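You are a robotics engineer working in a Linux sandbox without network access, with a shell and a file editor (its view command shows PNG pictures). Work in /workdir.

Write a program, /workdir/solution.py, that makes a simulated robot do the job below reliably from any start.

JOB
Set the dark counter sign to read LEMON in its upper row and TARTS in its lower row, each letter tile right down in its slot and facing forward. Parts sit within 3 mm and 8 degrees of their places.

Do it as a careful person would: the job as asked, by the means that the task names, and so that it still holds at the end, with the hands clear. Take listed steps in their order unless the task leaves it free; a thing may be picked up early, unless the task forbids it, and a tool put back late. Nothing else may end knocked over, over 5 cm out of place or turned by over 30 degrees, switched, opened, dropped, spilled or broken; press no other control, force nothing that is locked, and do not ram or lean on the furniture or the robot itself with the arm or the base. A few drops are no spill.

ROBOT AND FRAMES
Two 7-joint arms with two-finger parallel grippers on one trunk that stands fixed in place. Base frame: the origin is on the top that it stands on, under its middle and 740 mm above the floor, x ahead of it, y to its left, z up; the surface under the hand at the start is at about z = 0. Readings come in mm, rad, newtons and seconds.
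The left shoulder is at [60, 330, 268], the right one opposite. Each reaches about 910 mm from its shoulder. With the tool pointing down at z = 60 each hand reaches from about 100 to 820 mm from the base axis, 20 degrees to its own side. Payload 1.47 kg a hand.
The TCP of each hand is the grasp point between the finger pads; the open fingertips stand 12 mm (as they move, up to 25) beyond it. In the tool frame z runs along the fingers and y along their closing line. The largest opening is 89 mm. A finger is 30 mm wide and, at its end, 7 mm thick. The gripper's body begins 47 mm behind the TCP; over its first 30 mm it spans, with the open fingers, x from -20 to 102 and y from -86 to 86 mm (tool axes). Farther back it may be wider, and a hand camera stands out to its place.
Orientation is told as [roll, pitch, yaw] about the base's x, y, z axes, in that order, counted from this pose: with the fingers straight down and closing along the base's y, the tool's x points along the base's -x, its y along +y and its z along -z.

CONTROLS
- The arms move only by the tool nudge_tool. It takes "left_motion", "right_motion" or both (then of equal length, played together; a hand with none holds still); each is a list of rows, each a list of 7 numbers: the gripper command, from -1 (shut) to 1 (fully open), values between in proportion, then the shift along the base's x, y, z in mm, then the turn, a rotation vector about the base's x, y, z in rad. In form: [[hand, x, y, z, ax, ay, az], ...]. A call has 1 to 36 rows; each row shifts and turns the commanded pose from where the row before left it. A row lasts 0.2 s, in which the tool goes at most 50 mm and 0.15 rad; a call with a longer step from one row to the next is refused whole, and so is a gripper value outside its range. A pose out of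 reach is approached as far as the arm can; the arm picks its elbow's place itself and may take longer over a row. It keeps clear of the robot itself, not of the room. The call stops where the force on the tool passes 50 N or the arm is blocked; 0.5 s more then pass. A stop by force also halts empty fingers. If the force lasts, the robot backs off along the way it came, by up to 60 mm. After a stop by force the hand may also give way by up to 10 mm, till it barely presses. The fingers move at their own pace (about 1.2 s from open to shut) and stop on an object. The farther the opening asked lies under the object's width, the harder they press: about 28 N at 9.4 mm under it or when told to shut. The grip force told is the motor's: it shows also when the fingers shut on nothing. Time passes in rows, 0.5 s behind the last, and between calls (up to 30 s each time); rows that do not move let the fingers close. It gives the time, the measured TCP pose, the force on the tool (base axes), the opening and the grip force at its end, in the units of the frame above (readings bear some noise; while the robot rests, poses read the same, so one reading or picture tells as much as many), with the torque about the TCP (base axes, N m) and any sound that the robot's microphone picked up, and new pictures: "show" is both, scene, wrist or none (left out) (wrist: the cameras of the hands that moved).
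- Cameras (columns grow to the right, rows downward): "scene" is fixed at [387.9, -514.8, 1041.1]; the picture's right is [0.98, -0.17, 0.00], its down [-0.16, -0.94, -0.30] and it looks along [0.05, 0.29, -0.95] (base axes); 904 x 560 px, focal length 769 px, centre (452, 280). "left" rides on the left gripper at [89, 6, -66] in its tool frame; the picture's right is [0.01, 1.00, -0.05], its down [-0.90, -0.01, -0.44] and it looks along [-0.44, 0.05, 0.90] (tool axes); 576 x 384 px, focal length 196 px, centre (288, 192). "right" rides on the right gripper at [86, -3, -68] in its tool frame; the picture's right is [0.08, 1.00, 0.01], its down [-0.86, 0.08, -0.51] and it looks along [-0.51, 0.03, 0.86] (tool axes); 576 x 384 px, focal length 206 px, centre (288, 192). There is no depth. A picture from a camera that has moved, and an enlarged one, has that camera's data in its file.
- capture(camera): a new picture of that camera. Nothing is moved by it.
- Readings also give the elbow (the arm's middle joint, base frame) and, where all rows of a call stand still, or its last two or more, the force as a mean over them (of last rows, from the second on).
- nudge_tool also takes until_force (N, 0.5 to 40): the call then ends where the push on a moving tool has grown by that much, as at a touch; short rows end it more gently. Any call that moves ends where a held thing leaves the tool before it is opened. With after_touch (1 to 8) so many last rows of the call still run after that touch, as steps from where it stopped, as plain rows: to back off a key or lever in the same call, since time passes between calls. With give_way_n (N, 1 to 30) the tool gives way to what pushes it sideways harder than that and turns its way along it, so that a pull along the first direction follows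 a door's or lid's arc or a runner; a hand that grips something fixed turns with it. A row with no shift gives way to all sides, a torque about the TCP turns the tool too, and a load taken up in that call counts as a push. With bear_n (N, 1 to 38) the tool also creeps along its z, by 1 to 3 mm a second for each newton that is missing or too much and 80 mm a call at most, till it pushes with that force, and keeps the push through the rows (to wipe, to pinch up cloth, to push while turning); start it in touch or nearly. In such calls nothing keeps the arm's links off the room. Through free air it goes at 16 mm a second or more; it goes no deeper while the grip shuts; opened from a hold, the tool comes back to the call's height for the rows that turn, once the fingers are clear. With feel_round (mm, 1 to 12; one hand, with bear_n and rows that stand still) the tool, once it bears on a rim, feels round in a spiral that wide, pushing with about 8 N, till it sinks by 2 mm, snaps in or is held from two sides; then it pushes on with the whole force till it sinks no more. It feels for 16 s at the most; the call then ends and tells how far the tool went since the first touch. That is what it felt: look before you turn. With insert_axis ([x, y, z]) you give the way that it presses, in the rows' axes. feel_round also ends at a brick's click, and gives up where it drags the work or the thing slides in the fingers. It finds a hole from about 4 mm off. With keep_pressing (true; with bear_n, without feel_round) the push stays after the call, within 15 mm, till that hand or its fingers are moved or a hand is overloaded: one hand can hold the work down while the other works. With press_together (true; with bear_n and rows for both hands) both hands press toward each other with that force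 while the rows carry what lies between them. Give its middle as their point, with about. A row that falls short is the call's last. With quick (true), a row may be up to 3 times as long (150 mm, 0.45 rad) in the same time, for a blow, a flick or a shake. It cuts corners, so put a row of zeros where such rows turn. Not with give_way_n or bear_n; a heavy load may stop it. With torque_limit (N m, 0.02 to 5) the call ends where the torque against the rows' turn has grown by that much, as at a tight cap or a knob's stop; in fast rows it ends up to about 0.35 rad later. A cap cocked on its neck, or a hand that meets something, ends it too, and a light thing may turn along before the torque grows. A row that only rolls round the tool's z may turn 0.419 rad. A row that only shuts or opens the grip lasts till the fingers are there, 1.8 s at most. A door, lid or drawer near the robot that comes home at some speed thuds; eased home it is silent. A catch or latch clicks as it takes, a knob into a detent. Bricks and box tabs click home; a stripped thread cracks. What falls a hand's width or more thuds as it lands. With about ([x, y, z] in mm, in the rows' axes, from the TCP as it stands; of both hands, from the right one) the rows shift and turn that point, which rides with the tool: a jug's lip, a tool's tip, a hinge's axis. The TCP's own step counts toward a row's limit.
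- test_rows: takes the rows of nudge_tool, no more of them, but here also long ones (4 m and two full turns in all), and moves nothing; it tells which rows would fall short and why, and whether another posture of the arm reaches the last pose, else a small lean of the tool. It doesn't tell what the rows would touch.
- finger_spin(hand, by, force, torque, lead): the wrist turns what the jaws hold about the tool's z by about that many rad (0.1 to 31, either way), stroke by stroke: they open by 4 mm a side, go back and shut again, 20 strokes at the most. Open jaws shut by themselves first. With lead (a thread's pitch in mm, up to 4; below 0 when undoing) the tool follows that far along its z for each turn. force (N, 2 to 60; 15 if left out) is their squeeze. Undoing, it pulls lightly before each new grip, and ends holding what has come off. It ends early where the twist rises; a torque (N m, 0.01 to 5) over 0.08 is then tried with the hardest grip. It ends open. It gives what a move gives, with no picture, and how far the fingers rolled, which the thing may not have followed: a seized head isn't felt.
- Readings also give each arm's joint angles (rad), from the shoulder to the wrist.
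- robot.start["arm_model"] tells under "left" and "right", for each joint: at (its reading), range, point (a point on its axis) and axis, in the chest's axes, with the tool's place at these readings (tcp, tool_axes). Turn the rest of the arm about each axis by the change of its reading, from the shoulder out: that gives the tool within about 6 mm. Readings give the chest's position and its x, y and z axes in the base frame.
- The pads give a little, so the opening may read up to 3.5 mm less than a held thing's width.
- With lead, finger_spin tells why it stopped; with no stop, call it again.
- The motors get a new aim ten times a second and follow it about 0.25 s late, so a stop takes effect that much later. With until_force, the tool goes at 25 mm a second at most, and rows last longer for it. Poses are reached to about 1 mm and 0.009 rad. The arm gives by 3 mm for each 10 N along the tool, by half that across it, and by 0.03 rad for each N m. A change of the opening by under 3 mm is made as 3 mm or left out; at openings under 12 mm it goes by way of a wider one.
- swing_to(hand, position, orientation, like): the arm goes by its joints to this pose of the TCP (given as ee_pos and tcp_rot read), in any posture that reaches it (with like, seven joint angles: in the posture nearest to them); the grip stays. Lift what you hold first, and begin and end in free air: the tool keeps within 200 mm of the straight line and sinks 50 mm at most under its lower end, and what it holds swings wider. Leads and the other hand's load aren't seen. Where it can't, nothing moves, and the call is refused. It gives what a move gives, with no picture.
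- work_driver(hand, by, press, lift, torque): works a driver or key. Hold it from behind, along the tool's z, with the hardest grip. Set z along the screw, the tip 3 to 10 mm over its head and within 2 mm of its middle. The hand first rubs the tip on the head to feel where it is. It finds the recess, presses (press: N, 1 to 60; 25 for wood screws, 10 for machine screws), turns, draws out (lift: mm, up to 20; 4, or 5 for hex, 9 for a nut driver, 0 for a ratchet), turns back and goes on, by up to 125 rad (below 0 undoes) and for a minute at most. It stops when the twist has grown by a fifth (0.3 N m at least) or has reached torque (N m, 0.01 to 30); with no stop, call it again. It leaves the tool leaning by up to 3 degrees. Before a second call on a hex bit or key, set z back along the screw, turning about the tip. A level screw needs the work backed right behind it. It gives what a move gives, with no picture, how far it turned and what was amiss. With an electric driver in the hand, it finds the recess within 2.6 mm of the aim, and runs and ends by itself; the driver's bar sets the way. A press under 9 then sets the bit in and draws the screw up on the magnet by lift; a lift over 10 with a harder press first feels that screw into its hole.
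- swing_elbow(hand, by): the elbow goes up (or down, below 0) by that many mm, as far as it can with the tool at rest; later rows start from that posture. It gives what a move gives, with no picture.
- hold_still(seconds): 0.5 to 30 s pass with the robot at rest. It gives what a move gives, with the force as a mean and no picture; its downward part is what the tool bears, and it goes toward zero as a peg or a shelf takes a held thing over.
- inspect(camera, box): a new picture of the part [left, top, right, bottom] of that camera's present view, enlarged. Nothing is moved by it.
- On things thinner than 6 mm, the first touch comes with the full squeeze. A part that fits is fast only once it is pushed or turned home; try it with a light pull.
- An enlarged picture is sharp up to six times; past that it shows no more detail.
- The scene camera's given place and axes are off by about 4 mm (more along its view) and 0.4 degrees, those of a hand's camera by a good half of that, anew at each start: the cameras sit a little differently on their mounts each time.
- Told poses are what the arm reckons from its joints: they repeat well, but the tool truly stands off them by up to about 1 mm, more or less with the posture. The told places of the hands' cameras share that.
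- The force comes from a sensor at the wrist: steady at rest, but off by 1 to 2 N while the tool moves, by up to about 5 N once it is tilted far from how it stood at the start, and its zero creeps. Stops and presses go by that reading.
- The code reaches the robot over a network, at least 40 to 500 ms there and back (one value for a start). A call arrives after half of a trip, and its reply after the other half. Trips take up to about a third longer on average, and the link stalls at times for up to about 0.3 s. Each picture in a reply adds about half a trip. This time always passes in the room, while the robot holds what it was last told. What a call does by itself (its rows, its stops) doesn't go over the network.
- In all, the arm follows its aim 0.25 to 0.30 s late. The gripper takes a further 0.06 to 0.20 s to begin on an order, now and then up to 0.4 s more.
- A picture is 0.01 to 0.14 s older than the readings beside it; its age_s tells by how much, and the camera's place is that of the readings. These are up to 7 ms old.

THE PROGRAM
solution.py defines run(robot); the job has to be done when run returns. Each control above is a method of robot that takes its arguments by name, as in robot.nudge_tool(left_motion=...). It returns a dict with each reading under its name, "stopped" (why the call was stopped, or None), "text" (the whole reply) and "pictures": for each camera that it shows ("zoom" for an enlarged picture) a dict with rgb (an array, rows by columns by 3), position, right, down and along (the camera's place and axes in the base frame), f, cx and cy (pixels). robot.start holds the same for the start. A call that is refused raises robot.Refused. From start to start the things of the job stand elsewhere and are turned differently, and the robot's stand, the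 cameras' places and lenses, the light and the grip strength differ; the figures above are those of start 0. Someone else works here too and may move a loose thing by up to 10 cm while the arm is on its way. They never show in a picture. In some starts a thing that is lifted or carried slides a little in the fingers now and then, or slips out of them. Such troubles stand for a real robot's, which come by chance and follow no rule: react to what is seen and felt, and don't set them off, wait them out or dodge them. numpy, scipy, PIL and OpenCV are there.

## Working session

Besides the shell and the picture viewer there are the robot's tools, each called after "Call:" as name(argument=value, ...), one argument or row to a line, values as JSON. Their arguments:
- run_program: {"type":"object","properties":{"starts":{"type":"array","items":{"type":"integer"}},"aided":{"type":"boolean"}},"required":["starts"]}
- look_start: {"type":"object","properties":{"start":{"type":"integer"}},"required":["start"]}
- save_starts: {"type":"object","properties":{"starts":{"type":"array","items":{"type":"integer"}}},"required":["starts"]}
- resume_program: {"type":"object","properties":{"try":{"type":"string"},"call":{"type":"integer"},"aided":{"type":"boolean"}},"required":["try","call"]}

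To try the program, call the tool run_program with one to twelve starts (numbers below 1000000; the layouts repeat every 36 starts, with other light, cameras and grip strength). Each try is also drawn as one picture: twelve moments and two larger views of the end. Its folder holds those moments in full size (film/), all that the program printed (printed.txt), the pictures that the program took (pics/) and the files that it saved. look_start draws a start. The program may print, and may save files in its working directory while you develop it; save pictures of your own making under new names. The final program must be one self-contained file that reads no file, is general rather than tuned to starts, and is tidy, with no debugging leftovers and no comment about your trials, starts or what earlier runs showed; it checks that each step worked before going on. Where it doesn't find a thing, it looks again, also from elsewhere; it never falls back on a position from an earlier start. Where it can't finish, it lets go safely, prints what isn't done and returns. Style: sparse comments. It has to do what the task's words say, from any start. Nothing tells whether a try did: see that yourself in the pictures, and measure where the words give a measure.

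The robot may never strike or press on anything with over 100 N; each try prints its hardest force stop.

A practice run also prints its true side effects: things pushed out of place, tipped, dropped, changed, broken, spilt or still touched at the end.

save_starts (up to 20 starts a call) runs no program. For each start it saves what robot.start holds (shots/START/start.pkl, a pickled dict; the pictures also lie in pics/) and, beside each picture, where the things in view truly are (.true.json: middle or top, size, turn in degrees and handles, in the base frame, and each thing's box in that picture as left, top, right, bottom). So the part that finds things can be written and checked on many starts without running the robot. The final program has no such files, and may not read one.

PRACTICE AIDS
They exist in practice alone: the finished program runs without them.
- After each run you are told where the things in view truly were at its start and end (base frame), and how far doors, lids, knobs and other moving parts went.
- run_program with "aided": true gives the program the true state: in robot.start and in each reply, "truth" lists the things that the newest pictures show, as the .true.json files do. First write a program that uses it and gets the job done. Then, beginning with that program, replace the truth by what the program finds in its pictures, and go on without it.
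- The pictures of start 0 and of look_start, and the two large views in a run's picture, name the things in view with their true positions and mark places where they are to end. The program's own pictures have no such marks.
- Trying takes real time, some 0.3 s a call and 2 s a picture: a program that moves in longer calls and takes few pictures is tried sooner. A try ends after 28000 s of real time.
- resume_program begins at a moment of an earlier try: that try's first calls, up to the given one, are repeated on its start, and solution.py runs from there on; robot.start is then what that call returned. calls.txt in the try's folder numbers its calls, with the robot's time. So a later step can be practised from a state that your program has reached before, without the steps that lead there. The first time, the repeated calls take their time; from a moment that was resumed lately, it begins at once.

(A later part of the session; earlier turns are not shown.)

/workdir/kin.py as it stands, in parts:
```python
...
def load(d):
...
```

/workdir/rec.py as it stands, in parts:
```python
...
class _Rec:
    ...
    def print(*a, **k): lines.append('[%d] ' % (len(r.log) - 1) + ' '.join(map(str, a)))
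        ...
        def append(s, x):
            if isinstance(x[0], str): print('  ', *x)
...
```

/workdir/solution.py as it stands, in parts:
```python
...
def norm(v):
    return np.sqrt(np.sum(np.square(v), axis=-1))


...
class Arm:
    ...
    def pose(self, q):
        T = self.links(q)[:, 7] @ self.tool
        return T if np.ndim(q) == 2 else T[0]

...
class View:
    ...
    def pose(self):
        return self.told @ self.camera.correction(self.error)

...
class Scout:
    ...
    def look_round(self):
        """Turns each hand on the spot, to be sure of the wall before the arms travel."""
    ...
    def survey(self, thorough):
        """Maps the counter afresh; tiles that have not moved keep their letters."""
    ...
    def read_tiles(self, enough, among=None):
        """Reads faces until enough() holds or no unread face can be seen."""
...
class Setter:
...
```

```bash
cd /workdir && cat src/g_scene.py
```

```text
# ---------------------------------------------------------------- finding the things

CELL = 4.0
TALL = 205.0


def evidence(views, points, solids=()):
    """Shares of the materials on the sight lines through the points; one good sight of the counter counts fully."""
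    total = sum(v.materials(points) * v.worth(points, solids)[:, None] for v in views)
    seen = total[:, SEEN] + 0.003
    return np.c_[ramp(total[:, COUNTER] / np.minimum(seen, 1.5), 0.1, 0.6), total[:, PALE:SEEN] / seen[:, None]]


def best_views(views, points, solids, count):
    worth = [v.worth(points, solids).mean() for v in views]
    return [views[k] for k in np.argsort(worth)[::-1][:count] if worth[k] > 0.1 * max(worth)]


def skin(centre, half, spacing):
    """Points spread over a box's faces, and the area (along the normal) that each stands for."""
    counts = np.maximum(np.rint(2 * half / spacing), 1)
    points, areas = [], []
    for k in range(3):
        part = grid(*[(-1, 1) if i == k else (2 * np.arange(n) + 1) / n - 1 for i, n in enumerate(counts)])
        points.append(centre + part * half)
        areas.append(np.tile(np.eye(3)[k] * 4 * half.prod() / half[k] / len(part), (len(part), 1)))
    return np.vstack(points), np.vstack(areas)


class Silhouettes:
    """Rates poses of a tile near a point by how they cover what is pale there and is not yet explained."""
    PARTS = (skin(np.zeros(3), TILE_HALF, 7.0), skin((TANG_HALF[2] - TILE_FOOT) * Z, TANG_HALF, 7.0))
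    OFFSETS = np.linspace(-66, 66, 67)

    def __init__(self, views, point, scene):
        self.point, self.scene, self.patches = point, scene, []
        for view in views:
            sight = frame(view.eye, Rotation.align_vectors([point - view.eye], [Z])[0].as_matrix())
            reach = norm(point - view.eye)
            spots = grid(self.OFFSETS, self.OFFSETS, [reach])[:, [1, 0, 2]]
            depth = reach - 36 + sum(8 * ~hidden(view.eye, apply(sight, spots * (1 + beyond / reach)), scene.solids())
                                     for beyond in range(-36, 50, 8))
            layers = np.float32([*scene.tile_gains(view, apply(sight, spots)), depth])
            self.patches.append((sight, reach, layers.reshape(3, len(self.OFFSETS), -1)))

    def rate(self, poses):
        gained, covered = 0, 0
        for sight, reach, (*gains, depth) in self.patches:
            local = inverse(sight) @ poses
            for (points, areas), gain in zip(self.PARTS, gains):
                spots = apply(local, points * self.scene.scale)
                pixels = (reach * spots[..., :2] / spots[..., 2:] - self.OFFSETS[0]) / np.diff(self.OFFSETS)[0]
                shown = np.abs(local[:, 2, :3] @ areas.T)
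                said = sample(gain, pixels) * (spots[..., 2] < sample(depth, pixels))
                gained += np.sum(shown * said, 1)
                covered += np.sum(shown * (0.2 + 0.8 * (said != 0)), 1)
        return gained, gained / covered

    def climb(self, poses, free, random):
        for size in np.geomspace(1, 0.08, 8):
            best = poses[np.argsort(-self.rate(poses)[0])[:10]]
            steps = random.normal(size=(12, len(best), 6)) * free * size * (5, 5, 5, 0.3, 0.3, 0.3)
            turns = turn(steps[..., 3:].reshape(-1, 3)).reshape(12, -1, 3, 3)
            poses = np.vstack([best, *frame(best[:, :3, 3] + steps[..., :3], turns @ best[:, :3, :3])])
        gained, share = self.rate(poses)
        return gained.max(), share[gained.argmax()], poses[gained.argmax()]

    def guesses(self, random):
        """The best pose for each way of resting, and the best pose of any kind: (gain, share, pose), best first."""
        found = []
        yaws = turn(np.outer(np.linspace(0, 2 * np.pi, 240), Z))
        for (axes, height), ground in itertools.product(RESTS, {self.scene.level, self.scene.ground(self.point)}):
            places = self.point + random.normal(0, 6, (len(yaws), 3))
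            places[:, 2] = ground + height * self.scene.scale
            found.append(self.climb(frame(places, yaws @ axes), np.array([1, 1, 0, 0, 0, 1]), random))
        if max(found, key=lambda f: f[0])[1] < 0.7:
            turns = Rotation.from_quat(random.normal(size=(900, 4))).as_matrix()
            gain, share, pose = self.climb(frame(self.point + random.normal(0, 4, (900, 3)), turns), 1, random)
            found.append((0.85 * gain, share, pose))
        return sorted(found, key=lambda f: -f[0])


class Scene:
    def __init__(self):
        self.level, self.scale, self.measured = -5.0, 0.97, False
        self.counter = self.sign = self.card = None
        self.blocks, self.tiles, self.clutter, self.views, self.body = [], [], [], [], []
        self.random = np.random.default_rng(0)

    def racks(self):
        return [rack for rack in (self.sign, *self.blocks) if rack]

    def solids(self, *but):
        return [s for thing in (self.card, *self.racks(), *self.tiles) if thing and thing not in but
                for s in thing.solids()]

    def tall_solids(self):
        return (self.card.solids() if self.card else []) + self.clutter + self.counter.neighbours()

    def obstacles(self, *but):
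        return self.solids(self.card, *but) + self.tall_solids()

    def bare(self, eye, points):
        """Whether nothing but the counter should be seen at these points of its plane."""
        if self.counter is None:
            return np.ones(len(points), bool)
        return (self.counter.inset(points) > 15) & ~hidden(eye, points, self.solids(), 8)

    def ground(self, point):
        """The height of the counter, or of a rack's step, under the point."""
        column = grid(*point[:2, None], self.level + np.arange(0, 70, 0.25))
        return column[distance_to(self.solids(self.card, *self.tiles), column) < 0, 2].max(initial=self.level)

    def tile_in(self, seat):
        return next((tile for tile in self.tiles if tile.seat == seat), None)

    def refit(self, thing, views, unknowns, reaches):
        others = self.solids(thing)
        return tally(fit(lambda: [Outline(view, thing, others) for view in views], unknowns, reaches))

    def refit_rack(self, rack, view):
        """Fits a rack and the tiles in it to one picture; False if that shows it gone from its place."""
        tiles = [tile for tile in self.tiles if tile.seat and tile.seat.rack is rack]
        others = {thing: self.solids(thing) for thing in (rack, *(tile for tile in tiles if not tile.proud))}
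        before = shifted(rack.pose, (self.level - rack.pose[2, 3]) * Z)
        sliding, best = freedom(rack, (3, 3, 0.3, 0, 0, 0.03)), (0.55, before)

        def change(values=0.0):
            sliding.change(values)
            for tile in tiles:
                tile.reseat()

        def in_sight():
            return [Outline(view, thing, rest) for thing, rest in others.items()]

        expected = sum(len(outline.points) for outline in in_sight())
        if expected < 12:
            return True
        for aside, coarse in ((0, ()), (0, (5, 3)), (0, (14, 10, 7, 5, 3)), (-9, (7, 5, 3)), (9, (7, 5, 3))):
            rack.pose = before @ frame(aside * X)
            change()
            outlines = fit(in_sight, [Unknown(sliding.doubts, change)], (*coarse, 2, 1.2, 0.8))
            rating = rack_match(outlines, min(20, expected / 2)) - 0.27 * ramp(norm((rack.pose - before)[:3, 3]), 3, 7)
            best = max(best, (rating, rack.pose), key=lambda fitted: fitted[0])
            if coarse and best[0] > 0.8:
                break
        rack.pose = best[1]
        change()
        DEBUG.append(("rack", round(best[0], 2), tally(outlines)[1], (rack.pose - before)[:3, 3].round(1), round(57.3 * angle_between(rack.pose, before), 1)))
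        return best[1] is not before

    def newcomers(self, view, point):
        """Area in square mm near the point where the counter was bare and now is not."""
        spots = grid(*[np.arange(-100, 101, CELL)] * 2, [0])
        around = norm(spots) < 100
        spots += (point[0], point[1], self.level)
        sight = view.materials(spots)
        covered = around & (sight[:, SEEN] > 0.99) & (sight[:, PALE:SEEN].sum(1) > 0.7) & self.bare(view.eye, spots)
        covered &= ~hidden(view.eye, spots, self.clutter + self.body, 15) & (evidence(self.views, spots)[:, COUNTER] > 0.9)
        return ndimage.binary_opening(covered.reshape(51, 51)).sum() * CELL ** 2

    def cells(self):
        """A grid over the counter, and where in it the counter was not seen."""
        xs, ys = (np.arange(low, high, CELL) for low, high in zip(self.counter.low, self.counter.high))
        cells = apply(self.counter.pose, grid(xs, ys, [self.level]))
        taken = evidence(self.views, cells + 10 * Z)[:, COUNTER] < 0.6
        return cells.reshape(len(xs), len(ys), 3), taken.reshape(len(xs), len(ys))

    def find_stands(self):
        """Finds the card, the sign and the blocks."""
        self.sign, self.card, self.blocks, self.tiles = None, None, [], []
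        cells, taken = self.cells()
        near, layers = ndimage.binary_dilation(taken, iterations=6), {}

        def layer(height):
            if height not in layers:
                layers[height] = np.tile(np.float32([1, 0, 0, 0]), taken.shape + (1,))
                layers[height][near] = evidence(self.views, cells[near] + height * Z)
            return layers[height]

        def find(thing, least):
            vacant = (distance_to(self.solids() + self.body, cells + 0.5 * Z) > 0) & (self.counter.inset(cells) > 20)
            spots = np.argwhere((ndimage.distance_transform_edt(taken & vacant) > 22 / CELL)[::2, ::2]) * 2
            yaws = turn(np.outer(np.radians(np.arange(0, 360, 4)), Z))
            scores = np.zeros((len(yaws), len(spots)))
            for probe in thing.probes():
                shifts = np.rint((yaws @ probe[:3])[:, :2] * thing.scale / CELL).astype(int)
                at = np.clip(spots + shifts[:, None], 0, np.array(taken.shape) - 1)
                said = layer(round(probe[2] * thing.scale)) @ probe[3:]
                scores += np.where(vacant, said, np.minimum(said, 0))[at[..., 0], at[..., 1]]
            DEBUG.append(("score", type(thing).__name__, getattr(thing, "columns", ""), round(scores.max(initial=0), 2)))
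            if not scores.size or scores.max() < least:
                return None
            yaw, spot = np.unravel_index(scores.argmax(), scores.shape)
            thing.score = scores.max()
            return self._settle(thing, frame(cells[tuple(spots[spot])], self.counter.pose[:3, :3] @ yaws[yaw]))

        self.card = find(Card(), 0.8)
        self.sign = find(Rack(self.scale, len(WORDS[0])), 0.5)
        while len(self.blocks) < 4 and (block := find(Rack(self.scale, 4), 0.8)):
            self.blocks.append(block)

    def views_of(self, thing):
        """The best wide pictures of each half of the thing."""
        points = thing.edges[::3, :3]
        halves = (apply(thing.pose, points[side * points[:, 0] > 0]) for side in (-1, 1))
        return list(dict.fromkeys(v for half in halves for v in best_views(self.views, half, self.solids(thing), 4)))

    def _settle(self, thing, rough):
        thing.pose, results = rough, []
        views = self.views_of(thing)
        for thing.pose, thing.scale in thing.variants(rough):
            unknowns = [freedom(thing, SLIDING)]
            if isinstance(thing, Card) or not self.measured:
                unknowns.append(resizing(thing, 0.05))
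            match, _ = self.refit(thing, views, unknowns, (14, 10, 7, 5, 3, 2))
            results.append((match, thing.pose, thing.scale))
            if match > 0.88:
                break
        match, thing.pose, thing.scale = max(results, key=lambda r: r[0])
        thing.matches = [r[0] for r in results]
        return thing if match > 0.3 else None

    def tile_gains(self, view, points):
        """What the view says for a further tile's body, and for its tang, on the sight lines through the points."""
        beyond = view.eye + (points - view.eye) * (view.eye[2] - self.level) / np.maximum(view.eye[2] - points[:, 2:], 1)
        counter, pale, wood, dark, seen = view.materials(points).T
        new = ~hidden(view.eye, beyond, self.solids(*self.racks()), 1.5) & (self.counter.inset(beyond) > 10)
        on_wood = hidden(view.eye, beyond, self.solids(self.card, *self.tiles), 1.5)
        ink = seen - counter - pale - wood - dark
        body = (pale + 0.3 * ink) * new - counter - 0.8 * wood - np.where(on_wood, 0.8, 0.4) * dark
        tang = (wood + dark + 0.3 * pale) * new * ~on_wood - counter - 0.5 * pale
        return body, tang

    def find_tiles(self):
        self.tiles = []
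        crest = self.scale * grid(np.linspace(-12, 12, 5), [0], (17, 20))
        for seat in (seat for rack in self.racks() for seat in rack.seats()):
            free, pale, wood, dark = evidence(self.views, apply(seat.pose, crest), self.solids(*self.tiles)).mean(0)
            if pale > 2 * (wood + dark) and free < 0.7:
                self.tiles.append(Tile(seat.pose, self.scale, seat))
        cells, taken = self.cells()
        near = ndimage.binary_dilation(taken, iterations=4) & (self.counter.inset(cells) > 25)
        points = cells[near][:, None] + np.arange(5, 115, 6)[:, None] * Z
        free, pale, wood, dark = evidence(self.views, points.reshape(-1, 3)).T
        filled = np.zeros(taken.shape + points.shape[1:2], np.float32)
        filled[near] = ((1 - free) * ramp(pale - 1.5 * wood - 0.7 * dark, 0.25, 0.55)).reshape(len(points), -1)
        filled[near] *= distance_to(self.solids() + self.body, points) > 5
        likely = filled[near] > 0.2
        worth = np.array([view.worth(points[likely], self.solids()) for view in self.views])
        gains = np.array([self.tile_gains(view, points[likely])[0] for view in self.views])
        likely[likely] = np.sum(worth * gains, 0) > 0.3 * worth.sum(0) + 0.02
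        filled[near] *= likely
        for _ in range(25):
            bulk = ndimage.gaussian_filter(filled, (2, 2, 1.3), mode="constant")[near]
            if bulk.max() < 0.08:
                break
            point = points[np.unravel_index(bulk.argmax(), bulk.shape)]
            tile = self.tile_at(point)
            if tile:
                self.tiles.append(tile)
            filled[near] *= (norm(points - point) > 22) & (distance_to(tile.solids() if tile else [], points) > 6)

    def tile_at(self, point, close_ups=()):
        """The loose tile that the pictures show near the point, if any."""
        views = best_views(self.views, point[None] + 15 * Z, self.solids(), 6 - len(close_ups)) + list(close_ups)
        if len(views) < 2:
            return None
        guesses = Silhouettes(views, point, self).guesses(self.random)
        rated = []
        for gain, share, pose in guesses:
            tile = Tile(pose, self.scale)
            if share > 0.38 and gain > max(0.6 * guesses[0][0], 220 * len(views)):
                match, _ = self.refit(tile, close_ups or views, [tile.freedom()], (4, 3, 2, 1.2))
                gap = min(distance_to(self.solids(), tile.bounds(-4)).min(), tile.bounds(-6)[:, 2].min() - self.level)
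                if match + share > 0.95 and 0 < gap < 25:
                    rated.append((match + 0.5 * gain / guesses[0][0] + 0.05 * tile.pose[2, 2], tile))
        DEBUG.append((point, [(round(g), round(s, 2)) for g, s, _ in guesses], np.round([r[0] for r in rated], 2)))
        return max(rated, key=lambda r: r[0])[1] if rated else None

    def find_clutter(self):
        """Whatever is large and unknown, or was not seen, counts as tall; a glass jar shows by its lid."""
        cells, known = self.cells()[0][::2, ::2], self.solids() + self.body
        points = cells + np.array([0.5, 50, 165])[:, None, None, None] * Z
        total = sum(v.materials(points) * v.worth(points, known)[..., None] for v in self.views)
        seen, apart = total[..., SEEN], distance_to(known, points[0])
        taken = total[..., COUNTER] < np.minimum(0.5 * seen, 1)
        lid = total[2, ..., WOOD] + total[2, ..., DARK] > 0.6 * seen[2] + 0.002
        lid &= ndimage.binary_dilation(taken[1] & (apart > 10), iterations=4)
        strange = np.where(seen[0] > 0.005, taken[0], apart > 70)
        strange = (strange | lid) & (self.counter.inset(cells) > 25) & (apart > 10)
        depth = 2 * CELL * ndimage.distance_transform_edt(strange)
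        self.clutter = []
        while depth.max() > 26:
            radius, middle = max(depth.max(), 45) + 20, cells[np.unravel_index(depth.argmax(), depth.shape)]
            self.clutter.append(box(frame(middle), (-radius, -radius, 0), (radius, radius, TALL), radius))
            depth[norm(cells - middle) + depth < radius + 10] = 0


DEBUG = []
```

```bash
cd /workdir && python3 - <<'E'
import json,glob
f=glob.glob('shots/0/**/*scene*.true.json',recursive=True)[0]
T=json.load(open(f))
T=T if isinstance(T,list) else T.get('things',T)
for t in T[:30]: print({k:v for k,v in t.items() if k!='box'})
E
```

```text
{'name': 'counter sign', 'centre': [434.0, -139.0, 25.0], 'size': [228.0, 91.0, 51.0], 'yaw': 134.0, 'tilt': 0, 'foot_top_z': [0.0, 50.0]}
{'name': 'letter t tile', 'centre': [629.0, -504.0, 26.0], 'size': [34.0, 13.0, 53.0], 'yaw': 93.0, 'tilt': 0, 'foot_top_z': [0.0, 52.0]}
{'name': 'letter a tile', 'centre': [643.0, -225.0, 66.0], 'size': [34.0, 13.0, 53.0], 'yaw': 129.0, 'tilt': 0, 'foot_top_z': [40.0, 92.0]}
{'name': 'letter r tile', 'centre': [170.0, -108.0, 66.0], 'size': [34.0, 13.0, 53.0], 'yaw': 104.0, 'tilt': 0, 'foot_top_z': [40.0, 92.0]}
{'name': 'letter t tile', 'centre': [536.0, -409.0, 26.0], 'size': [34.0, 13.0, 53.0], 'yaw': -122.0, 'tilt': 0, 'foot_top_z': [0.0, 52.0]}
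{'name': 'letter s tile', 'centre': [442.0, -366.0, 26.0], 'size': [34.0, 13.0, 53.0], 'yaw': -29.0, 'tilt': 0, 'foot_top_z': [0.0, 52.0]}
{'name': 'letter l tile', 'centre': [148.0, -24.0, 66.0], 'size': [34.0, 13.0, 53.0], 'yaw': 105.0, 'tilt': 0, 'foot_top_z': [40.0, 92.0]}
{'name': 'letter e tile', 'centre': [99.0, -37.0, 38.0], 'size': [34.0, 13.0, 53.0], 'yaw': 105.0, 'tilt': 0, 'foot_top_z': [11.0, 64.0]}
{'name': 'letter m tile', 'centre': [696.0, -294.0, 66.0], 'size': [34.0, 13.0, 53.0], 'yaw': 129.0, 'tilt': 0, 'foot_top_z': [40.0, 92.0]}
{'name': 'letter o tile', 'centre': [110.0, -79.0, 38.0], 'size': [34.0, 13.0, 53.0], 'yaw': 104.0, 'tilt': 0, 'foot_top_z': [11.0, 64.0]}
{'name': 'letter n tile', 'centre': [290.0, -158.0, 26.0], 'size': [34.0, 13.0, 53.0], 'yaw': -60.0, 'tilt': 0, 'foot_top_z': [0.0, 52.0]}
{'name': 'sign card', 'centre': [666.0, -77.0, 94.0], 'size': [302.0, 149.0, 189.0], 'yaw': -48.0, 'tilt': 0, 'foot_top_z': [0.0, 188.0]}
{'name': 'letter c tile', 'centre': [159.0, -66.0, 66.0], 'size': [34.0, 13.0, 53.0], 'yaw': -75.0, 'tilt': 0, 'foot_top_z': [40.0, 92.0]}
{'name': 'letter h tile', 'centre': [181.0, -150.0, 66.0], 'size': [34.0, 13.0, 53.0], 'yaw': -75.0, 'tilt': 0, 'foot_top_z': [40.0, 92.0]}
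{'name': 'letter p tile', 'centre': [669.0, -259.0, 66.0], 'size': [34.0, 13.0, 53.0], 'yaw': -52.0, 'tilt': 0, 'foot_top_z': [40.0, 92.0]}
{'name': 'letter block', 'centre': [138.0, -94.0, 25.0], 'size': [185.0, 91.0, 51.0], 'yaw': -75.0, 'tilt': 0, 'foot_top_z': [0.0, 50.0]}
```

```bash
cd /workdir && cat > rec_survey.py <<'E'


def _survey_only(self):
    self.scout.look_round()
    for _ in range(3):
        try:
            self.scout.survey(False)
            print("surveyed", len(self.scene.tiles), self.rig.now["time_s"])
            self.scout.read_tiles(lambda: False)
            break
        except Trouble as trouble:
            print(f"Trying again: {trouble}")
    T = []
    for _, _, o in self.rig.robot.log:
        for t in (o.get('truth') or []) if isinstance(o, dict) else []:
            if 'centre' in t and not any(u['name'] == t['name'] and norm(np.subtract(u['centre'], t['centre'])) < 5 for u in T): T.append(t)
    sc = self.scene; good = 0; used = set()
    for t in T:
        if 'tile' in t['name']:
            d = [norm(u.pose[:3, 3] - 6 * sc.scale * u.pose[:3, 2] - t['centre']) for u in sc.tiles] or [999]
            u = sc.tiles[int(np.argmin(d))] if sc.tiles else None; want = t['name'].split()[1].upper()
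            if min(d) < 25: used.add(u)
            if min(d) < 3 and (u.letter == want or want not in 'LEMONTARS' and u.letter and u.letter not in 'LEMONTARS'): good += 1
            else: print('BAD', want, t['centre'], t['tilt'], round(min(d), 1), u and u.letter)
    for u in sc.tiles:
        if u not in used: print('GHOST', u.pose[:3, 3].round(), u.letter)
    R = []
    for t in T:
        for name, things in (('counter sign', [sc.sign]), ('letter block', sc.blocks), ('sign card', [sc.card])):
            if t['name'] == name:
                R.append(name[0] + '%.0f' % min([norm(u.pose[:2, 3] - t['centre'][:2]) for u in things if u] or [999]))
    print('GOOD', good, 'of', sum('tile' in t['name'] for t in T), R, 'blocks', len(sc.blocks), 'clutter', len(sc.clutter), sorted({t['name'] for t in T if 'tile' not in t['name']} - {'counter sign', 'letter block', 'sign card'}))
    self.finished = {(r, c) for r in (0, 1) for c in range(5)}
Setter.work = _survey_only
E
cat src/*.py rec.py rec_survey.py > solution.py; python3 -m pyflakes solution.py | head; python3 -c "import ast;ast.parse(open('/workdir/solution.py').read())"; cp -r src src_bak5; df -h . | tail -1
```

```text
/dev/vda        252G  7.9G   74G  10% /
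python3.13: No module named pyflakes
```

Call:
run_program(
  starts=[35,70,71,100,101,102],
  aided=true,
)

```text
start 35: the program ran to its end; ended at 189 s after 99 calls; force stops 0; side effects: none; picture: runs/031_start35/film.png
truly, at the start (base frame, mm): counter sign middle [342.0, -186.0, 17.0], turned 136.0 degrees; letter t tile middle [592.0, -457.0, 18.0], turned 75.0 degrees; letter a tile middle [124.0, 138.0, 57.0], turned 124.0 degrees; letter r tile middle [106.0, 75.0, 29.0], turned -56.0 degrees; letter t tile middle [452.0, -376.0, 18.0], turned 79.0 degrees; letter s tile middle [492.0, -269.0, 18.0], turned 31.0 degrees; letter l tile middle [26.0, 111.0, 18.0], turned 59.0 degrees; letter e tile middle [621.0, -298.0, 57.0], turned 124.0 degrees; letter m tile middle [573.0, -227.0, 57.0], turned -56.0 degrees; letter o tile middle [172.0, 68.0, 57.0], turned 124.0 degrees; letter n tile middle [166.0, -124.0, 18.0], turned 38.0 degrees; letter p tile middle [597.0, -263.0, 57.0], turned -56.0 degrees; letter u tile middle [645.0, -334.0, 57.0], turned -56.0 degrees; sign card middle [690.0, -48.0, 88.0], turned -52.0 degrees; letter block middle [586.0, -296.0, 17.0], turned -56.0 degrees; letter h tile middle [196.0, 32.0, 57.0], turned -56.0 degrees
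truly, at the end (base frame, mm): counter sign middle [342.0, -186.0, 17.0], turned 136.0 degrees; letter t tile middle [592.0, -457.0, 18.0], turned 75.0 degrees; letter a tile middle [124.0, 138.0, 57.0], turned 124.0 degrees; letter r tile middle [106.0, 75.0, 29.0], turned -56.0 degrees; letter t tile middle [452.0, -376.0, 18.0], turned 79.0 degrees; letter s tile middle [492.0, -269.0, 18.0], turned 31.0 degrees; letter l tile middle [26.0, 111.0, 18.0], turned 59.0 degrees; letter e tile middle [621.0, -298.0, 57.0], turned 124.0 degrees; letter m tile middle [573.0, -227.0, 57.0], turned -56.0 degrees; letter o tile middle [172.0, 68.0, 57.0], turned 124.0 degrees; letter n tile middle [166.0, -124.0, 18.0], turned 38.0 degrees; letter p tile middle [597.0, -263.0, 57.0], turned -56.0 degrees; letter u tile middle [645.0, -334.0, 57.0], turned -56.0 degrees; letter block middle [586.0, -296.0, 17.0], turned -56.0 degrees; sign card middle [690.0, -48.0, 88.0], turned -52.0 degrees; letter h tile middle [196.0, 32.0, 57.0], turned -56.0 degrees
[70] surveyed 14 125.8
[97] GOOD 14 of 14 ['c0', 's2', 'l1', 'l1'] blocks 2 clutter 2 ['glass storage jar', 'lid']
[99] The sign reads LEMON TARTS.
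[99] calls 100 pics 52 real 248 cpu 78 MB 297

start 70: the program ran to its end; ended at 353 s after 189 calls; force stops 0; side effects: none; picture: runs/031_start70/film.png
truly, at the start (base frame, mm): counter sign middle [323.0, -274.0, 18.0], turned 94.0 degrees; letter t tile middle [125.0, -562.0, 19.0], turned -59.0 degrees; letter a tile middle [124.0, -48.0, 31.0], turned -97.0 degrees; letter r tile middle [300.0, -543.0, 60.0], turned -86.0 degrees; letter t tile middle [148.0, -501.0, 19.0], turned 36.0 degrees; letter s tile middle [240.0, -385.0, 19.0], turned -99.0 degrees; letter l tile middle [177.0, 127.0, 19.0], turned -17.0 degrees; letter m tile middle [292.0, -454.0, 60.0], turned -86.0 degrees; letter o tile middle [181.0, -9.0, 60.0], turned 84.0 degrees; letter n tile middle [75.0, -167.0, 19.0], turned 149.0 degrees; lid middle [646.0, 216.0, 154.0], turned -105.0 degrees; letter u tile middle [303.0, -588.0, 60.0], turned -85.0 degrees; letter c tile middle [176.0, -54.0, 60.0], turned -97.0 degrees; letter p tile middle [296.0, -499.0, 60.0], turned -85.0 degrees; letter block middle [270.0, -523.0, 18.0], turned -85.0 degrees; glass storage jar middle [646.0, 216.0, 71.0], turned -105.0 degrees
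truly, at the end (base frame, mm): counter sign middle [323.0, -274.0, 18.0], turned 94.0 degrees; letter t tile middle [125.0, -562.0, 19.0], turned -59.0 degrees; letter a tile middle [124.0, -48.0, 31.0], turned -97.0 degrees; letter r tile middle [300.0, -543.0, 60.0], turned -86.0 degrees; letter t tile middle [148.0, -501.0, 19.0], turned 36.0 degrees; letter s tile middle [240.0, -385.0, 19.0], turned -99.0 degrees; letter l tile middle [177.0, 127.0, 19.0], turned -17.0 degrees; letter e tile middle [171.0, -98.0, 60.0], turned 83.0 degrees; letter m tile middle [292.0, -454.0, 60.0], turned -86.0 degrees; letter o tile middle [181.0, -9.0, 60.0], turned 84.0 degrees; letter n tile middle [75.0, -167.0, 19.0], turned 149.0 degrees; letter c tile middle [176.0, -54.0, 60.0], turned -97.0 degrees; letter p tile middle [296.0, -499.0, 60.0], turned -85.0 degrees; letter block middle [145.0, -73.0, 18.0], turned -97.0 degrees
[74] Trying again: the pictures of the sign do not agree
[144] surveyed 17 265.9
[170] rival [-156.    6.   12.] 0.05 0 77
[171] rival [-153.  355.    5.] 0.16 0 73
[175] rival [-169. -485.    6.] 0.13 0 77
[176] rival [-153.    9.   12.] 0.04 0 72
[179] rival [-170. -484.    4.] 0.18 0 74
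[188] rival [-154.  355.    5.] 0.14 0 73
[188] GOOD 14 of 14 ['c1', 'l1', 'l1', 's1'] blocks 2 clutter 9 ['glass storage jar', 'lid']
[189] The sign reads LEMON TARTS.
[189] calls 190 pics 98 real 403 cpu 155 MB 362

start 71: the program ran to its end; ended at 230 s after 116 calls; force stops 0; side effects: none; picture: runs/031_start71/film.png
truly, at the start (base frame, mm): counter sign middle [342.0, -186.0, 17.0], turned 136.0 degrees; letter t tile middle [592.0, -457.0, 18.0], turned 75.0 degrees; letter a tile middle [124.0, 138.0, 57.0], turned 124.0 degrees; letter r tile middle [106.0, 75.0, 29.0], turned -56.0 degrees; letter t tile middle [452.0, -376.0, 18.0], turned 79.0 degrees; letter s tile middle [492.0, -269.0, 18.0], turned 31.0 degrees; letter l tile middle [26.0, 111.0, 18.0], turned 59.0 degrees; letter e tile middle [621.0, -298.0, 57.0], turned 124.0 degrees; letter m tile middle [573.0, -227.0, 57.0], turned -56.0 degrees; letter o tile middle [172.0, 68.0, 57.0], turned 124.0 degrees; letter n tile middle [166.0, -124.0, 18.0], turned 38.0 degrees; letter u tile middle [645.0, -334.0, 57.0], turned -56.0 degrees; letter p tile middle [597.0, -263.0, 57.0], turned -56.0 degrees; letter block middle [586.0, -296.0, 17.0], turned -56.0 degrees; sign card middle [690.0, -48.0, 88.0], turned -52.0 degrees; letter h tile middle [196.0, 32.0, 57.0], turned -56.0 degrees
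truly, at the end (base frame, mm): counter sign middle [342.0, -186.0, 17.0], turned 136.0 degrees; letter t tile middle [592.0, -457.0, 18.0], turned 75.0 degrees; letter a tile middle [124.0, 138.0, 57.0], turned 124.0 degrees; letter r tile middle [106.0, 75.0, 29.0], turned -56.0 degrees; letter t tile middle [452.0, -376.0, 18.0], turned 79.0 degrees; letter s tile middle [492.0, -269.0, 18.0], turned 31.0 degrees; letter l tile middle [26.0, 111.0, 18.0], turned 59.0 degrees; letter e tile middle [621.0, -298.0, 57.0], turned 124.0 degrees; letter m tile middle [573.0, -227.0, 57.0], turned -56.0 degrees; letter o tile middle [172.0, 68.0, 57.0], turned 124.0 degrees; letter n tile middle [166.0, -124.0, 18.0], turned 38.0 degrees; letter p tile middle [597.0, -263.0, 57.0], turned -56.0 degrees; letter u tile middle [645.0, -334.0, 57.0], turned -56.0 degrees; letter block middle [586.0, -296.0, 17.0], turned -56.0 degrees; sign card middle [690.0, -48.0, 88.0], turned -52.0 degrees; letter h tile middle [196.0, 32.0, 57.0], turned -56.0 degrees
[88] surveyed 14 169.5
[115] GOOD 14 of 14 ['c1', 'l2', 's2', 'l0'] blocks 2 clutter 2 ['glass storage jar', 'lid']
[116] The sign reads LEMON TARTS.
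[116] calls 117 pics 62 real 289 cpu 91 MB 358

start 100: the program ran to its end; ended at 224 s after 118 calls; force stops 0; side effects: none; picture: runs/031_start100/film.png
truly, at the start (base frame, mm): counter sign middle [245.0, -201.0, 17.0], turned -73.0 degrees; letter t tile middle [219.0, -586.0, 18.0], turned -180.0 degrees; letter a tile middle [143.0, 25.0, 29.0], turned 108.0 degrees; letter r tile middle [178.0, 80.0, 57.0], turned 107.0 degrees; letter t tile middle [380.0, -489.0, 29.0], turned 96.0 degrees; letter s tile middle [231.0, -386.0, 18.0], turned -180.0 degrees; letter l tile middle [426.0, -441.0, 57.0], turned -84.0 degrees; letter e tile middle [204.0, -1.0, 57.0], turned 108.0 degrees; letter o tile middle [434.0, -526.0, 57.0], turned -85.0 degrees; letter n tile middle [116.0, -166.0, 18.0], turned -132.0 degrees; letter p tile middle [430.0, -483.0, 57.0], turned -84.0 degrees; letter u tile middle [439.0, -568.0, 57.0], turned -84.0 degrees; letter block middle [405.0, -507.0, 17.0], turned -84.0 degrees; letter h tile middle [217.0, -42.0, 57.0], turned -72.0 degrees; letter c tile middle [191.0, 40.0, 57.0], turned -72.0 degrees; letter block middle [172.0, 11.0, 17.0], turned -72.0 degrees
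truly, at the end (base frame, mm): counter sign middle [245.0, -201.0, 17.0], turned -73.0 degrees; letter t tile middle [219.0, -586.0, 18.0], turned -180.0 degrees; letter a tile middle [143.0, 25.0, 29.0], turned 108.0 degrees; letter r tile middle [178.0, 80.0, 57.0], turned 107.0 degrees; letter t tile middle [380.0, -489.0, 29.0], turned 96.0 degrees; letter s tile middle [231.0, -386.0, 18.0], turned -180.0 degrees; letter l tile middle [426.0, -441.0, 57.0], turned -84.0 degrees; letter e tile middle [204.0, -1.0, 57.0], turned 108.0 degrees; letter m tile middle [130.0, 65.0, 29.0], turned -72.0 degrees; letter o tile middle [434.0, -526.0, 57.0], turned -85.0 degrees; letter n tile middle [116.0, -166.0, 18.0], turned -132.0 degrees; sign card middle [547.0, -299.0, 86.0], turned -68.0 degrees; letter p tile middle [430.0, -483.0, 57.0], turned -84.0 degrees; letter c tile middle [191.0, 40.0, 57.0], turned -72.0 degrees; letter h tile middle [217.0, -42.0, 57.0], turned -72.0 degrees; lid middle [395.0, 368.0, 152.0], turned -119.0 degrees
[92] surveyed 14 169.9
[117] GOOD 14 of 14 ['c1', 'l1', 'l1', 's1'] blocks 2 clutter 4 ['glass storage jar', 'lid']
[118] The sign reads LEMON TARTS.
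[118] calls 119 pics 60 real 276 cpu 80 MB 371

start 101: the program ran to its end; ended at 276 s after 132 calls; force stops 0; side effects: none; picture: runs/031_start101/film.png
truly, at the start (base frame, mm): counter sign middle [423.0, 110.0, 18.0], turned -31.0 degrees; letter t tile middle [53.0, 74.0, 19.0], turned -47.0 degrees; letter a tile middle [785.0, 180.0, 59.0], turned -15.0 degrees; letter r tile middle [268.0, -74.0, 59.0], turned 3.0 degrees; letter t tile middle [195.0, 135.0, 19.0], turned -131.0 degrees; letter s tile middle [279.0, 164.0, 19.0], turned -36.0 degrees; letter l tile middle [757.0, 240.0, 30.0], turned -15.0 degrees; letter e tile middle [798.0, 229.0, 30.0], turned 165.0 degrees; letter m tile middle [702.0, 202.0, 59.0], turned 165.0 degrees; letter o tile middle [181.0, -78.0, 59.0], turned 3.0 degrees; letter n tile middle [591.0, 166.0, 19.0], turned 161.0 degrees; letter p tile middle [225.0, -76.0, 59.0], turned -177.0 degrees; sign card middle [413.0, -246.0, 81.0], turned -161.0 degrees; letter block middle [202.0, -50.0, 18.0], turned -177.0 degrees; letter u tile middle [138.0, -80.0, 59.0], turned -177.0 degrees; letter h tile middle [660.0, 213.0, 59.0], turned 165.0 degrees
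truly, at the end (base frame, mm): counter sign middle [423.0, 110.0, 18.0], turned -31.0 degrees; letter t tile middle [53.0, 74.0, 19.0], turned -47.0 degrees; letter r tile middle [268.0, -74.0, 59.0], turned 3.0 degrees; letter t tile middle [195.0, 135.0, 19.0], turned -131.0 degrees; letter s tile middle [279.0, 164.0, 19.0], turned -36.0 degrees; letter l tile middle [757.0, 240.0, 30.0], turned -15.0 degrees; letter e tile middle [798.0, 229.0, 30.0], turned 165.0 degrees; letter m tile middle [702.0, 202.0, 59.0], turned 165.0 degrees; letter o tile middle [181.0, -78.0, 59.0], turned 3.0 degrees; letter c tile middle [743.0, 191.0, 59.0], turned 165.0 degrees; letter h tile middle [660.0, 213.0, 59.0], turned 165.0 degrees; letter block middle [729.0, 223.0, 18.0], turned 165.0 degrees; letter u tile middle [138.0, -80.0, 59.0], turned -177.0 degrees; letter block middle [202.0, -50.0, 18.0], turned -177.0 degrees
[103] surveyed 14 219.0
[131] GOOD 14 of 14 ['c1', 's0', 'l1', 'l0'] blocks 2 clutter 1 []
[132] The sign reads LEMON TARTS.
[132] calls 133 pics 61 real 347 cpu 120 MB 341

start 102: the program ran to its end; ended at 173 s after 97 calls; force stops 0; side effects: none; picture: runs/031_start102/film.png
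truly, at the start (base frame, mm): counter sign middle [363.0, -49.0, 18.0], turned -141.0 degrees; letter t tile middle [518.0, -399.0, 19.0], turned 146.0 degrees; letter a tile middle [535.0, -180.0, 60.0], turned 147.0 degrees; letter r tile middle [153.0, 69.0, 31.0], turned 139.0 degrees; letter t tile middle [403.0, -322.0, 19.0], turned -101.0 degrees; letter s tile middle [376.0, -277.0, 19.0], turned 52.0 degrees; letter l tile middle [6.0, 158.0, 19.0], turned -67.0 degrees; letter e tile middle [153.0, 139.0, 60.0], turned 140.0 degrees; letter m tile middle [222.0, 81.0, 60.0], turned 140.0 degrees; letter o tile middle [610.0, -230.0, 60.0], turned 146.0 degrees; letter n tile middle [202.0, -33.0, 19.0], turned -35.0 degrees; letter p tile middle [572.0, -205.0, 60.0], turned -34.0 degrees; letter h tile middle [256.0, 52.0, 60.0], turned -40.0 degrees; letter u tile middle [647.0, -255.0, 60.0], turned -34.0 degrees; letter block middle [575.0, -241.0, 18.0], turned -34.0 degrees; letter c tile middle [187.0, 110.0, 60.0], turned -40.0 degrees
truly, at the end (base frame, mm): counter sign middle [363.0, -49.0, 18.0], turned -141.0 degrees; letter t tile middle [518.0, -399.0, 19.0], turned 146.0 degrees; letter a tile middle [535.0, -180.0, 60.0], turned 147.0 degrees; letter r tile middle [153.0, 69.0, 31.0], turned 139.0 degrees; letter t tile middle [403.0, -322.0, 19.0], turned -101.0 degrees; letter s tile middle [376.0, -277.0, 19.0], turned 52.0 degrees; letter l tile middle [6.0, 158.0, 19.0], turned -67.0 degrees; letter e tile middle [153.0, 139.0, 60.0], turned 140.0 degrees; letter m tile middle [222.0, 81.0, 60.0], turned 140.0 degrees; letter o tile middle [610.0, -230.0, 60.0], turned 146.0 degrees; letter n tile middle [202.0, -33.0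, 19.0], turned -35.0 degrees; letter p tile middle [572.0, -205.0, 60.0], turned -34.0 degrees; sign card middle [702.0, -114.0, 92.0], turned -41.0 degrees; letter u tile middle [647.0, -255.0, 60.0], turned -34.0 degrees; letter block middle [575.0, -241.0, 18.0], turned -34.0 degrees; letter h tile middle [256.0, 52.0, 60.0], turned -40.0 degrees
[67] surveyed 14 114.0
[96] GOOD 14 of 14 ['c1', 'l1', 'l1', 's1'] blocks 2 clutter 2 ['glass storage jar', 'lid']
[97] The sign reads LEMON TARTS.
[97] calls 98 pics 51 real 236 cpu 73 MB 310
```

```bash
cd /workdir && export OMP_NUM_THREADS=1 OPENBLAS_NUM_THREADS=1; grep -E "calibrated|score" runs/031_start*/out.txt | cut -c6-260; cat src/c_view.py
```

```text
031_start100/out.txt:[64]    score Card  1.27
031_start100/out.txt:[64]    score Rack 5 1.07
031_start100/out.txt:[64]    score Rack 4 1.15
031_start100/out.txt:[64]    score Rack 4 1.11
031_start100/out.txt:[64]    score Rack 4 0.12
031_start100/out.txt:[92] calibrated [0.99 0.87 0.96 0.96 0.97 0.91 0.97 1.   1.   1.   1.   1.  ] [ 244.8 -201.3   -7.6] 224.2 [0.4 1.  0.4 0.7 0.2 0.7]
031_start100/out.txt:[92]    score Card  1.29
031_start100/out.txt:[92]    score Rack 5 1.37
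031_start100/out.txt:[92]    score Rack 4 1.2
031_start100/out.txt:[92]    score Rack 4 1.17
031_start100/out.txt:[92]    score Rack 4 0.12
031_start101/out.txt:[69]    score Card  1.26
031_start101/out.txt:[69]    score Rack 5 1.19
031_start101/out.txt:[69]    score Rack 4 1.26
031_start101/out.txt:[69]    score Rack 4 1.04
031_start101/out.txt:[69]    score Rack 4 0.29
031_start101/out.txt:[103] calibrated [1.   0.97 0.99 1.   0.99 0.84 0.94 1.   1.   0.97 1.   1.  ] [422.9 110.3  -8.7] 227.7 [0.5 1.1 0.5 1.2 0.4 0.9]
031_start101/out.txt:[103]    score Card  1.3
031_start101/out.txt:[103]    score Rack 5 1.37
031_start101/out.txt:[103]    score Rack 4 1.28
031_start101/out.txt:[103]    score Rack 4 1.06
031_start101/out.txt:[103]    score Rack 4 0.26
031_start102/out.txt:[40]    score Card  1.26
031_start102/out.txt:[40]    score Rack 5 1.24
031_start102/out.txt:[40]    score Rack 4 1.22
031_start102/out.txt:[40]    score Rack 4 1.15
031_start102/out.txt:[40]    score Rack 4 0.28
031_start102/out.txt:[67] calibrated [0.92 0.98 1.   1.   0.98 0.93 1.   1.   1.   1.   1.   1.  ] [362.6 -48.9  -9.2] 236.1 [1.1 0.9 0.5 0.8 0.6 0.4]
031_start102/out.txt:[67]    score Card  1.3
031_start102/out.txt:[67]    score Rack 5 1.35
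031_start102/out.txt:[67]    score Rack 4 1.25
031_start102/out.txt:[67]    score Rack 4 1.24
031_start102/out.txt:[67]    score Rack 4 0.24
031_start35/out.txt:[44]    score Card  1.24
031_start35/out.txt:[44]    score Rack 5 0.95
031_start35/out.txt:[44]    score Rack 4 1.09
031_start35/out.txt:[44]    score Rack 4 1.01
031_start35/out.txt:[44]    score Rack 4 0.48
031_start35/out.txt:[70] calibrated [0.97 0.98 0.98 0.95 1.   1.   1.   1.   1.   1.   1.   1.  ] [ 342.2 -185.8   -8.7] 225.0 [0.4 1.2 1.2 0.3 0.8 0.8]
031_start35/out.txt:[70]    score Card  1.27
031_start35/out.txt:[70]    score Rack 5 1.36
031_start35/out.txt:[70]    score Rack 4 1.25
031_start35/out.txt:[70]    score Rack 4 1.2
031_start35/out.txt:[70]    score Rack 4 0.47
031_start70/out.txt:[47]    score Card  1.17
031_start70/out.txt:[47]    score Rack 5 1.25
031_start70/out.txt:[47]    score Rack 4 1.17
031_start70/out.txt:[47]    score Rack 4 1.15
031_start70/out.txt:[47]    score Rack 4 0.0
031_start70/out.txt:[72] calibrated [1. 1. 1. 1. 1. 1.] [ 323.  -255.7   -5. ] 228.6 []
031_start70/out.txt:[115]    score Card  1.24
031_start70/out.txt:[115]    score Rack 5 1.32
031_start70/out.txt:[115]    score Rack 4 1.25
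031_start70/out.txt:[115]    score Rack 4 1.18
031_start70/out.txt:[115]    score Rack 4 0.33
031_start70/out.txt:[144] calibrated [0.99 1.   0.98 0.99 0.98 1.   1.   1.   1.   1.   1.   1.  ] [ 322.4 -274.4   -9. ] 235.0 [0.5 0.6 0.2 0.5 0.4 0.2]
031_start70/out.txt:[144]    score Card  1.27
031_start70/out.txt:[144]    score Rack 5 1.38
031_start70/out.txt:[144]    score Rack 4 1.28
031_start70/out.txt:[144]    score Rack 4 1.18
031_start70/out.txt:[144]    score Rack 4 0.27
031_start71/out.txt:[61]    score Card  1.25
031_start71/out.txt:[61]    score Rack 5 1.08
031_start71/out.txt:[61]    score Rack 4 1.11
031_start71/out.txt:[61]    score Rack 4 1.1
031_start71/out.txt:[61]    score Rack 4 0.01
031_start71/out.txt:[88] calibrated [0.97 1.   1.   0.97 0.97 0.98 0.94 1.   1.   0.97 1.   1.  ] [ 342.1 -185.6   -9.2] 225.5 [0.7 0.5 0.5 0.6 0.1 0.2]
031_start71/out.txt:[88]    score Card  1.27
031_start71/out.txt:[88]    score Rack 5 1.39
031_start71/out.txt:[88]    score Rack 4 1.21
031_start71/out.txt:[88]    score Rack 4 1.21
031_start71/out.txt:[88]    score Rack 4 0.0


# ---------------------------------------------------------------- cameras and colours

COUNTER, PALE, WOOD, DARK, SEEN = range(5)


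def log_colours(rgb, blur):
    """Per pixel: green against red, green against blue, and brightness."""
    L = np.log(cv2.GaussianBlur(rgb.astype(np.float32), (0, 0), blur) + 8)
    return np.stack([L[..., 1] - L[..., 0], L[..., 1] - L[..., 2], L[..., 1]], -1)


def ramp(value, zero, one):
    return np.clip((value - zero) / (one - zero), 0, 1)


def camera_frame(picture):
    axes = np.array([picture["right"], picture["down"], picture["along"]], float).T
    return frame(picture["position"], turn(turn_of(axes)))


def greenest(colours):
    """The greenest of the frequent colours."""
    colours = colours[colours[:, 2] > np.median(colours[:, 2]) - 0.6]
    edges = np.arange(-2, 2, 0.005)
    density = ndimage.gaussian_filter(np.histogram2d(colours[:, 0], colours[:, 1], (edges, edges))[0], 2.0)
    peaks = np.argwhere((density == ndimage.maximum_filter(density, 9)) & (density > 0.04 * density.max()))
    weight, peaks = density[tuple(peaks.T)], edges[peaks] + 0.0025
    green = peaks[np.argmax(weight * (peaks[:, 0] > peaks[:, 0].max() - 0.04))]
    return np.median(colours[norm(colours[:, :2] - green) < 0.035], axis=0)


class Camera:
    def __init__(self, name, picture, tool=None):
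        self.name = name
        self.f = float(picture["f"])
        self.centre = np.array([picture["cx"], picture["cy"]], float)
        self.size = np.array(picture["rgb"].shape[1::-1])
        self.mount = None if tool is None else inverse(tool) @ camera_frame(picture)
        self.error = np.zeros(6)
        self.wide_greens, self.close_greens, self.to_grey = [], [], np.array([-0.11, -0.07])

    def correction(self, extra=0.0):
        error = self.error + extra
        return frame(error[:3], turn(error[3:]))

    def learn_green(self, bare, whole, enlarged):
        """The counter's colour, from the pixels that should show it; enlarged pictures have a cast of their own."""
        greens = self.close_greens if enlarged else self.wide_greens
        if len(bare) > 500 or not self.wide_greens:
            greens.append(greenest(bare if len(bare) else whole))
        return np.median(greens[-3:], axis=0) if enlarged and greens else self.wide_greens[-1]

    def learn_grey(self, views, counter):
        """Takes the step from the green counter to the grey wall as this camera's measure of colour."""
        across = np.arange(counter.low[1], counter.high[1], 10)
        wall = apply(counter.pose, grid([counter.high[0]], across, np.arange(20, 300, 10)))
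        steps = np.vstack([v.colours_at(wall) - v.green for v in views if v.camera is self])
        steps = steps[steps[:, 0] < -0.05]
        if len(steps) > 100:
            self.to_grey = np.clip(np.median(steps[:, :2], axis=0), -0.2, (-0.09, 0))
            for view in views:
                vars(view).pop("_layers", None)


class View:
    """One picture, with what of the robot stood in it."""

    def __init__(self, camera, picture, enlarged, solids, balls, scene):
        self.camera, self.solids, self.balls = camera, solids, balls
        self.told, self.error = camera_frame(picture), np.zeros(6)
        self.f = float(picture["f"])
        self.centre = np.array([picture["cx"], picture["cy"]], float) - 0.5
        self.colours = log_colours(np.asarray(picture["rgb"]), 0.8)
        width, height = camera.size
        rays = self.rays(grid(np.arange(1.5, height, 4), np.arange(1.5, width, 4))[:, ::-1])
        ends = self.eye + rays * np.minimum(self.eye[2] / np.maximum(-rays[:, 2:], 1e-3), 3000)
        robot = hidden(self.eye, ends, solids, 2) | behind_balls(self.eye, ends, balls + (0, 0, 0, 9))
        robot = ndimage.binary_dilation(robot.reshape(height // 4, -1))
        self.clear = np.kron(~robot, np.full((4, 4), 255, np.uint8))
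        bare = self.colours[1::4, 1::4][~robot & scene.bare(self.eye, ends).reshape(robot.shape)]
        self.green = camera.learn_green(bare, self.colours.reshape(-1, 3), enlarged)

    @property
    def pose(self):
        return self.told @ self.camera.correction(self.error)

    @property
    def eye(self):
        return self.pose[:3, 3]

    @property
    def tool(self):
        return self.told @ inverse(self.camera.mount)

    def project(self, points):
        pose = self.pose
        local = (points - pose[:3, 3]) @ pose[:3, :3]
        return self.centre + self.f * local[..., :2] / np.maximum(local[..., 2:], 1e-3)

    def rays(self, pixels):
        return unit(np.c_[(pixels - self.centre) / self.f, np.ones(len(pixels))]) @ self.pose[:3, :3].T

    def within(self, pixels, border=0):
        return np.all((pixels >= border) & (pixels <= self.camera.size - 1 - border), -1)

    def behind_robot(self, points):
        return hidden(self.eye, points, self.solids, 0.5) | behind_balls(self.eye, points, self.balls)

    def shows(self, points, solids):
        return self.within(self.project(points)) & ~self.behind_robot(points) & ~hidden(self.eye, points, solids)

    def colours_at(self, points):
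        pixels = self.project(points)
        column, row = np.rint(pixels[self.within(pixels)]).astype(int).T
        return self.colours[row, column][self.clear[row, column] > 0]

    @cached_property
    def _layers(self):
        tones, to_grey = self.colours - self.green, self.camera.to_grey
        red, yellow, light = 0.7 * to_grey[0] - tones[..., 0], tones[..., 1] - to_grey[1], tones[..., 2]
        unclipped = ramp(np.exp(self.colours[..., 2] - self.colours[..., 0]), 255, 240)
        counter = ramp(tones[..., 0] / to_grey[0], 0.6, 0.38) * ramp(light, -1.3, -1.0) * unclipped
        warm = ramp(red + 0.2 * yellow, 0.145, 0.195)
        dark = warm * ramp(light + 3 * (yellow - red), -0.5, -0.7)
        pale = (1 - counter) * (1 - warm) * ramp(light, -0.75, -0.45)
        return np.rint(np.stack([counter, pale, warm - dark, dark], -1) * self.clear[..., None]).astype(np.uint8)

    def materials(self, points):
        """How much each point's pixel looks like counter, tile, wood and dark wood; last, whether it counts."""
        pixels = self.project(points)
        return np.concatenate([sample(self._layers, pixels), sample(self.clear, pixels)[..., None]], -1) / 255

    def contrasts(self, pixels):
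        return sample(self.colours, pixels) * np.float32([3.0, 1.5, 1.0])

    def worth(self, points, solids=()):
        """How well the points are seen: from near, from above and with nothing in the way."""
        rays = self.eye - points
        seen = sample(self.clear, self.project(points)) / 255 * ramp(unit(rays)[..., 2], 0.25, 0.7)
        seen[seen > 0] *= ~hidden(self.eye, points[seen > 0], solids)
        return seen * np.minimum(1, 450 / norm(rays)) ** 3


def sample(image, pixels):
    """Bilinear samples of an image, zero outside it."""
    flat = np.clip(pixels.reshape(-1, 2), -9, 5000).astype(np.float32)
    rows = np.vstack([flat, np.zeros((1024 - len(flat) % 1024, 2), np.float32)])
    values = cv2.remap(image, rows.reshape(-1, 1024, 2), None, cv2.INTER_LINEAR).reshape(len(rows), -1)
    return values[:len(flat)].reshape(pixels.shape[:-1] + image.shape[2:])


class Counter:
    """The green top: a frame whose x points at the wall, and the top's extent in it."""

    def __init__(self, views):
        step = 6.0
        xs, ys = np.arange(-700, 1400, step), np.arange(-1300, 1300, step)
        cells = grid(xs, ys, [-4]).reshape(len(xs), len(ys), 3)
        greens, others, borders = np.zeros((3, len(xs), len(ys)))
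        for view in views:
            steep = view.eye[2] > 0.3 * norm(cells - view.eye)
            seen = view.materials(cells) * steep[..., None]
            green = ndimage.binary_opening(seen[..., COUNTER] > 0.8, iterations=2)
            other = ndimage.binary_opening(seen[..., SEEN] - seen[..., COUNTER] > 0.2, iterations=2)
            greens, others, borders = greens + green, others + other, borders + (green & ndimage.binary_dilation(other))
        green = greens > 0.4 * others
        labels, _ = ndimage.label(ndimage.binary_dilation(green, iterations=5))
        green &= labels == np.argmax(np.bincount(labels[green]))
        rim, on_border = cells[green & ~ndimage.binary_erosion(green)], green & (borders > 0)
        border, weights = cells[on_border], borders[on_border]
        angles = np.radians(np.arange(0, 360, 0.25))
        normals = np.c_[np.cos(angles), np.sin(angles), 0 * angles]
        outermost = np.sort(rim @ normals.T, axis=0)[-12]
        support = np.exp(-np.square((border @ normals.T - outermost + 4) / 10)).sum(0)
        sides = np.argmax(support.reshape(4, -1).sum(0)) + 360 * np.arange(4)
        long_sides = min((sides[::2], sides[1::2]), key=lambda pair: outermost[pair].sum())
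        wall = max(long_sides, key=lambda k: self._wall_likeness(views, rim, normals[k]))
        self.pose = frame(axes=turn(angles[wall] * Z))
        self.low, self.high = np.transpose([self._extent(cells[green] @ axis) for axis in self.pose[:3, :2].T])
        # The wall may mirror the green; its foot is where most pictures see the green end.
        depths = self.high[0] - np.arange(150)
        self.high[0] = depths[np.argmax(np.exp(-np.square((border @ normals[wall] - depths[:, None]) / 8)) @ weights)]

    @staticmethod
    def _extent(values):
        """The range of the values, without small groups that stand apart."""
        values = np.sort(values)[12::12]
        groups = np.split(values, 1 + np.flatnonzero(np.diff(values) > 10))
        return np.concatenate([group for group in groups if len(group) > 0.03 * max(map(len, groups))])[[0, -1]]

    @staticmethod
    def _wall_likeness(views, rim, normal):
        """The wall is lighter and less red than the floor beyond the opposite rim, and rather ahead than behind."""
        along = np.cross(Z, normal)
        strip = grid(np.max(rim @ normal) + np.arange(20, 200, 10), np.linspace(min(rim @ along), max(rim @ along), 99))
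        tones = np.vstack([v.colours_at(strip @ [normal, along]) - v.green for v in views])
        red, yellow, light = np.median(tones, axis=0) if len(tones) > 30 else (-0.17, -0.05, -0.2)
        return light + 3 * (red - yellow) + 0.6 * normal[0]

    def inset(self, points):
        """How far the points lie inside the top's rim."""
        local = points @ self.pose[:3, :2]
        return np.minimum(local - self.low, self.high - local).min(-1)

    def from_wall(self, points):
        return self.high[0] - points @ self.pose[:3, 0]

    def neighbours(self):
        """Room kept for the counters to both sides and for what stands on them."""
        return [box(self.pose, (self.low[0], edge + side * gap, -50), (self.high[0], edge + side * 900, top))
                for edge, side in ((self.low[1], -1), (self.high[1], 1)) for gap, top in ((0, 40), (130, 260))]
```

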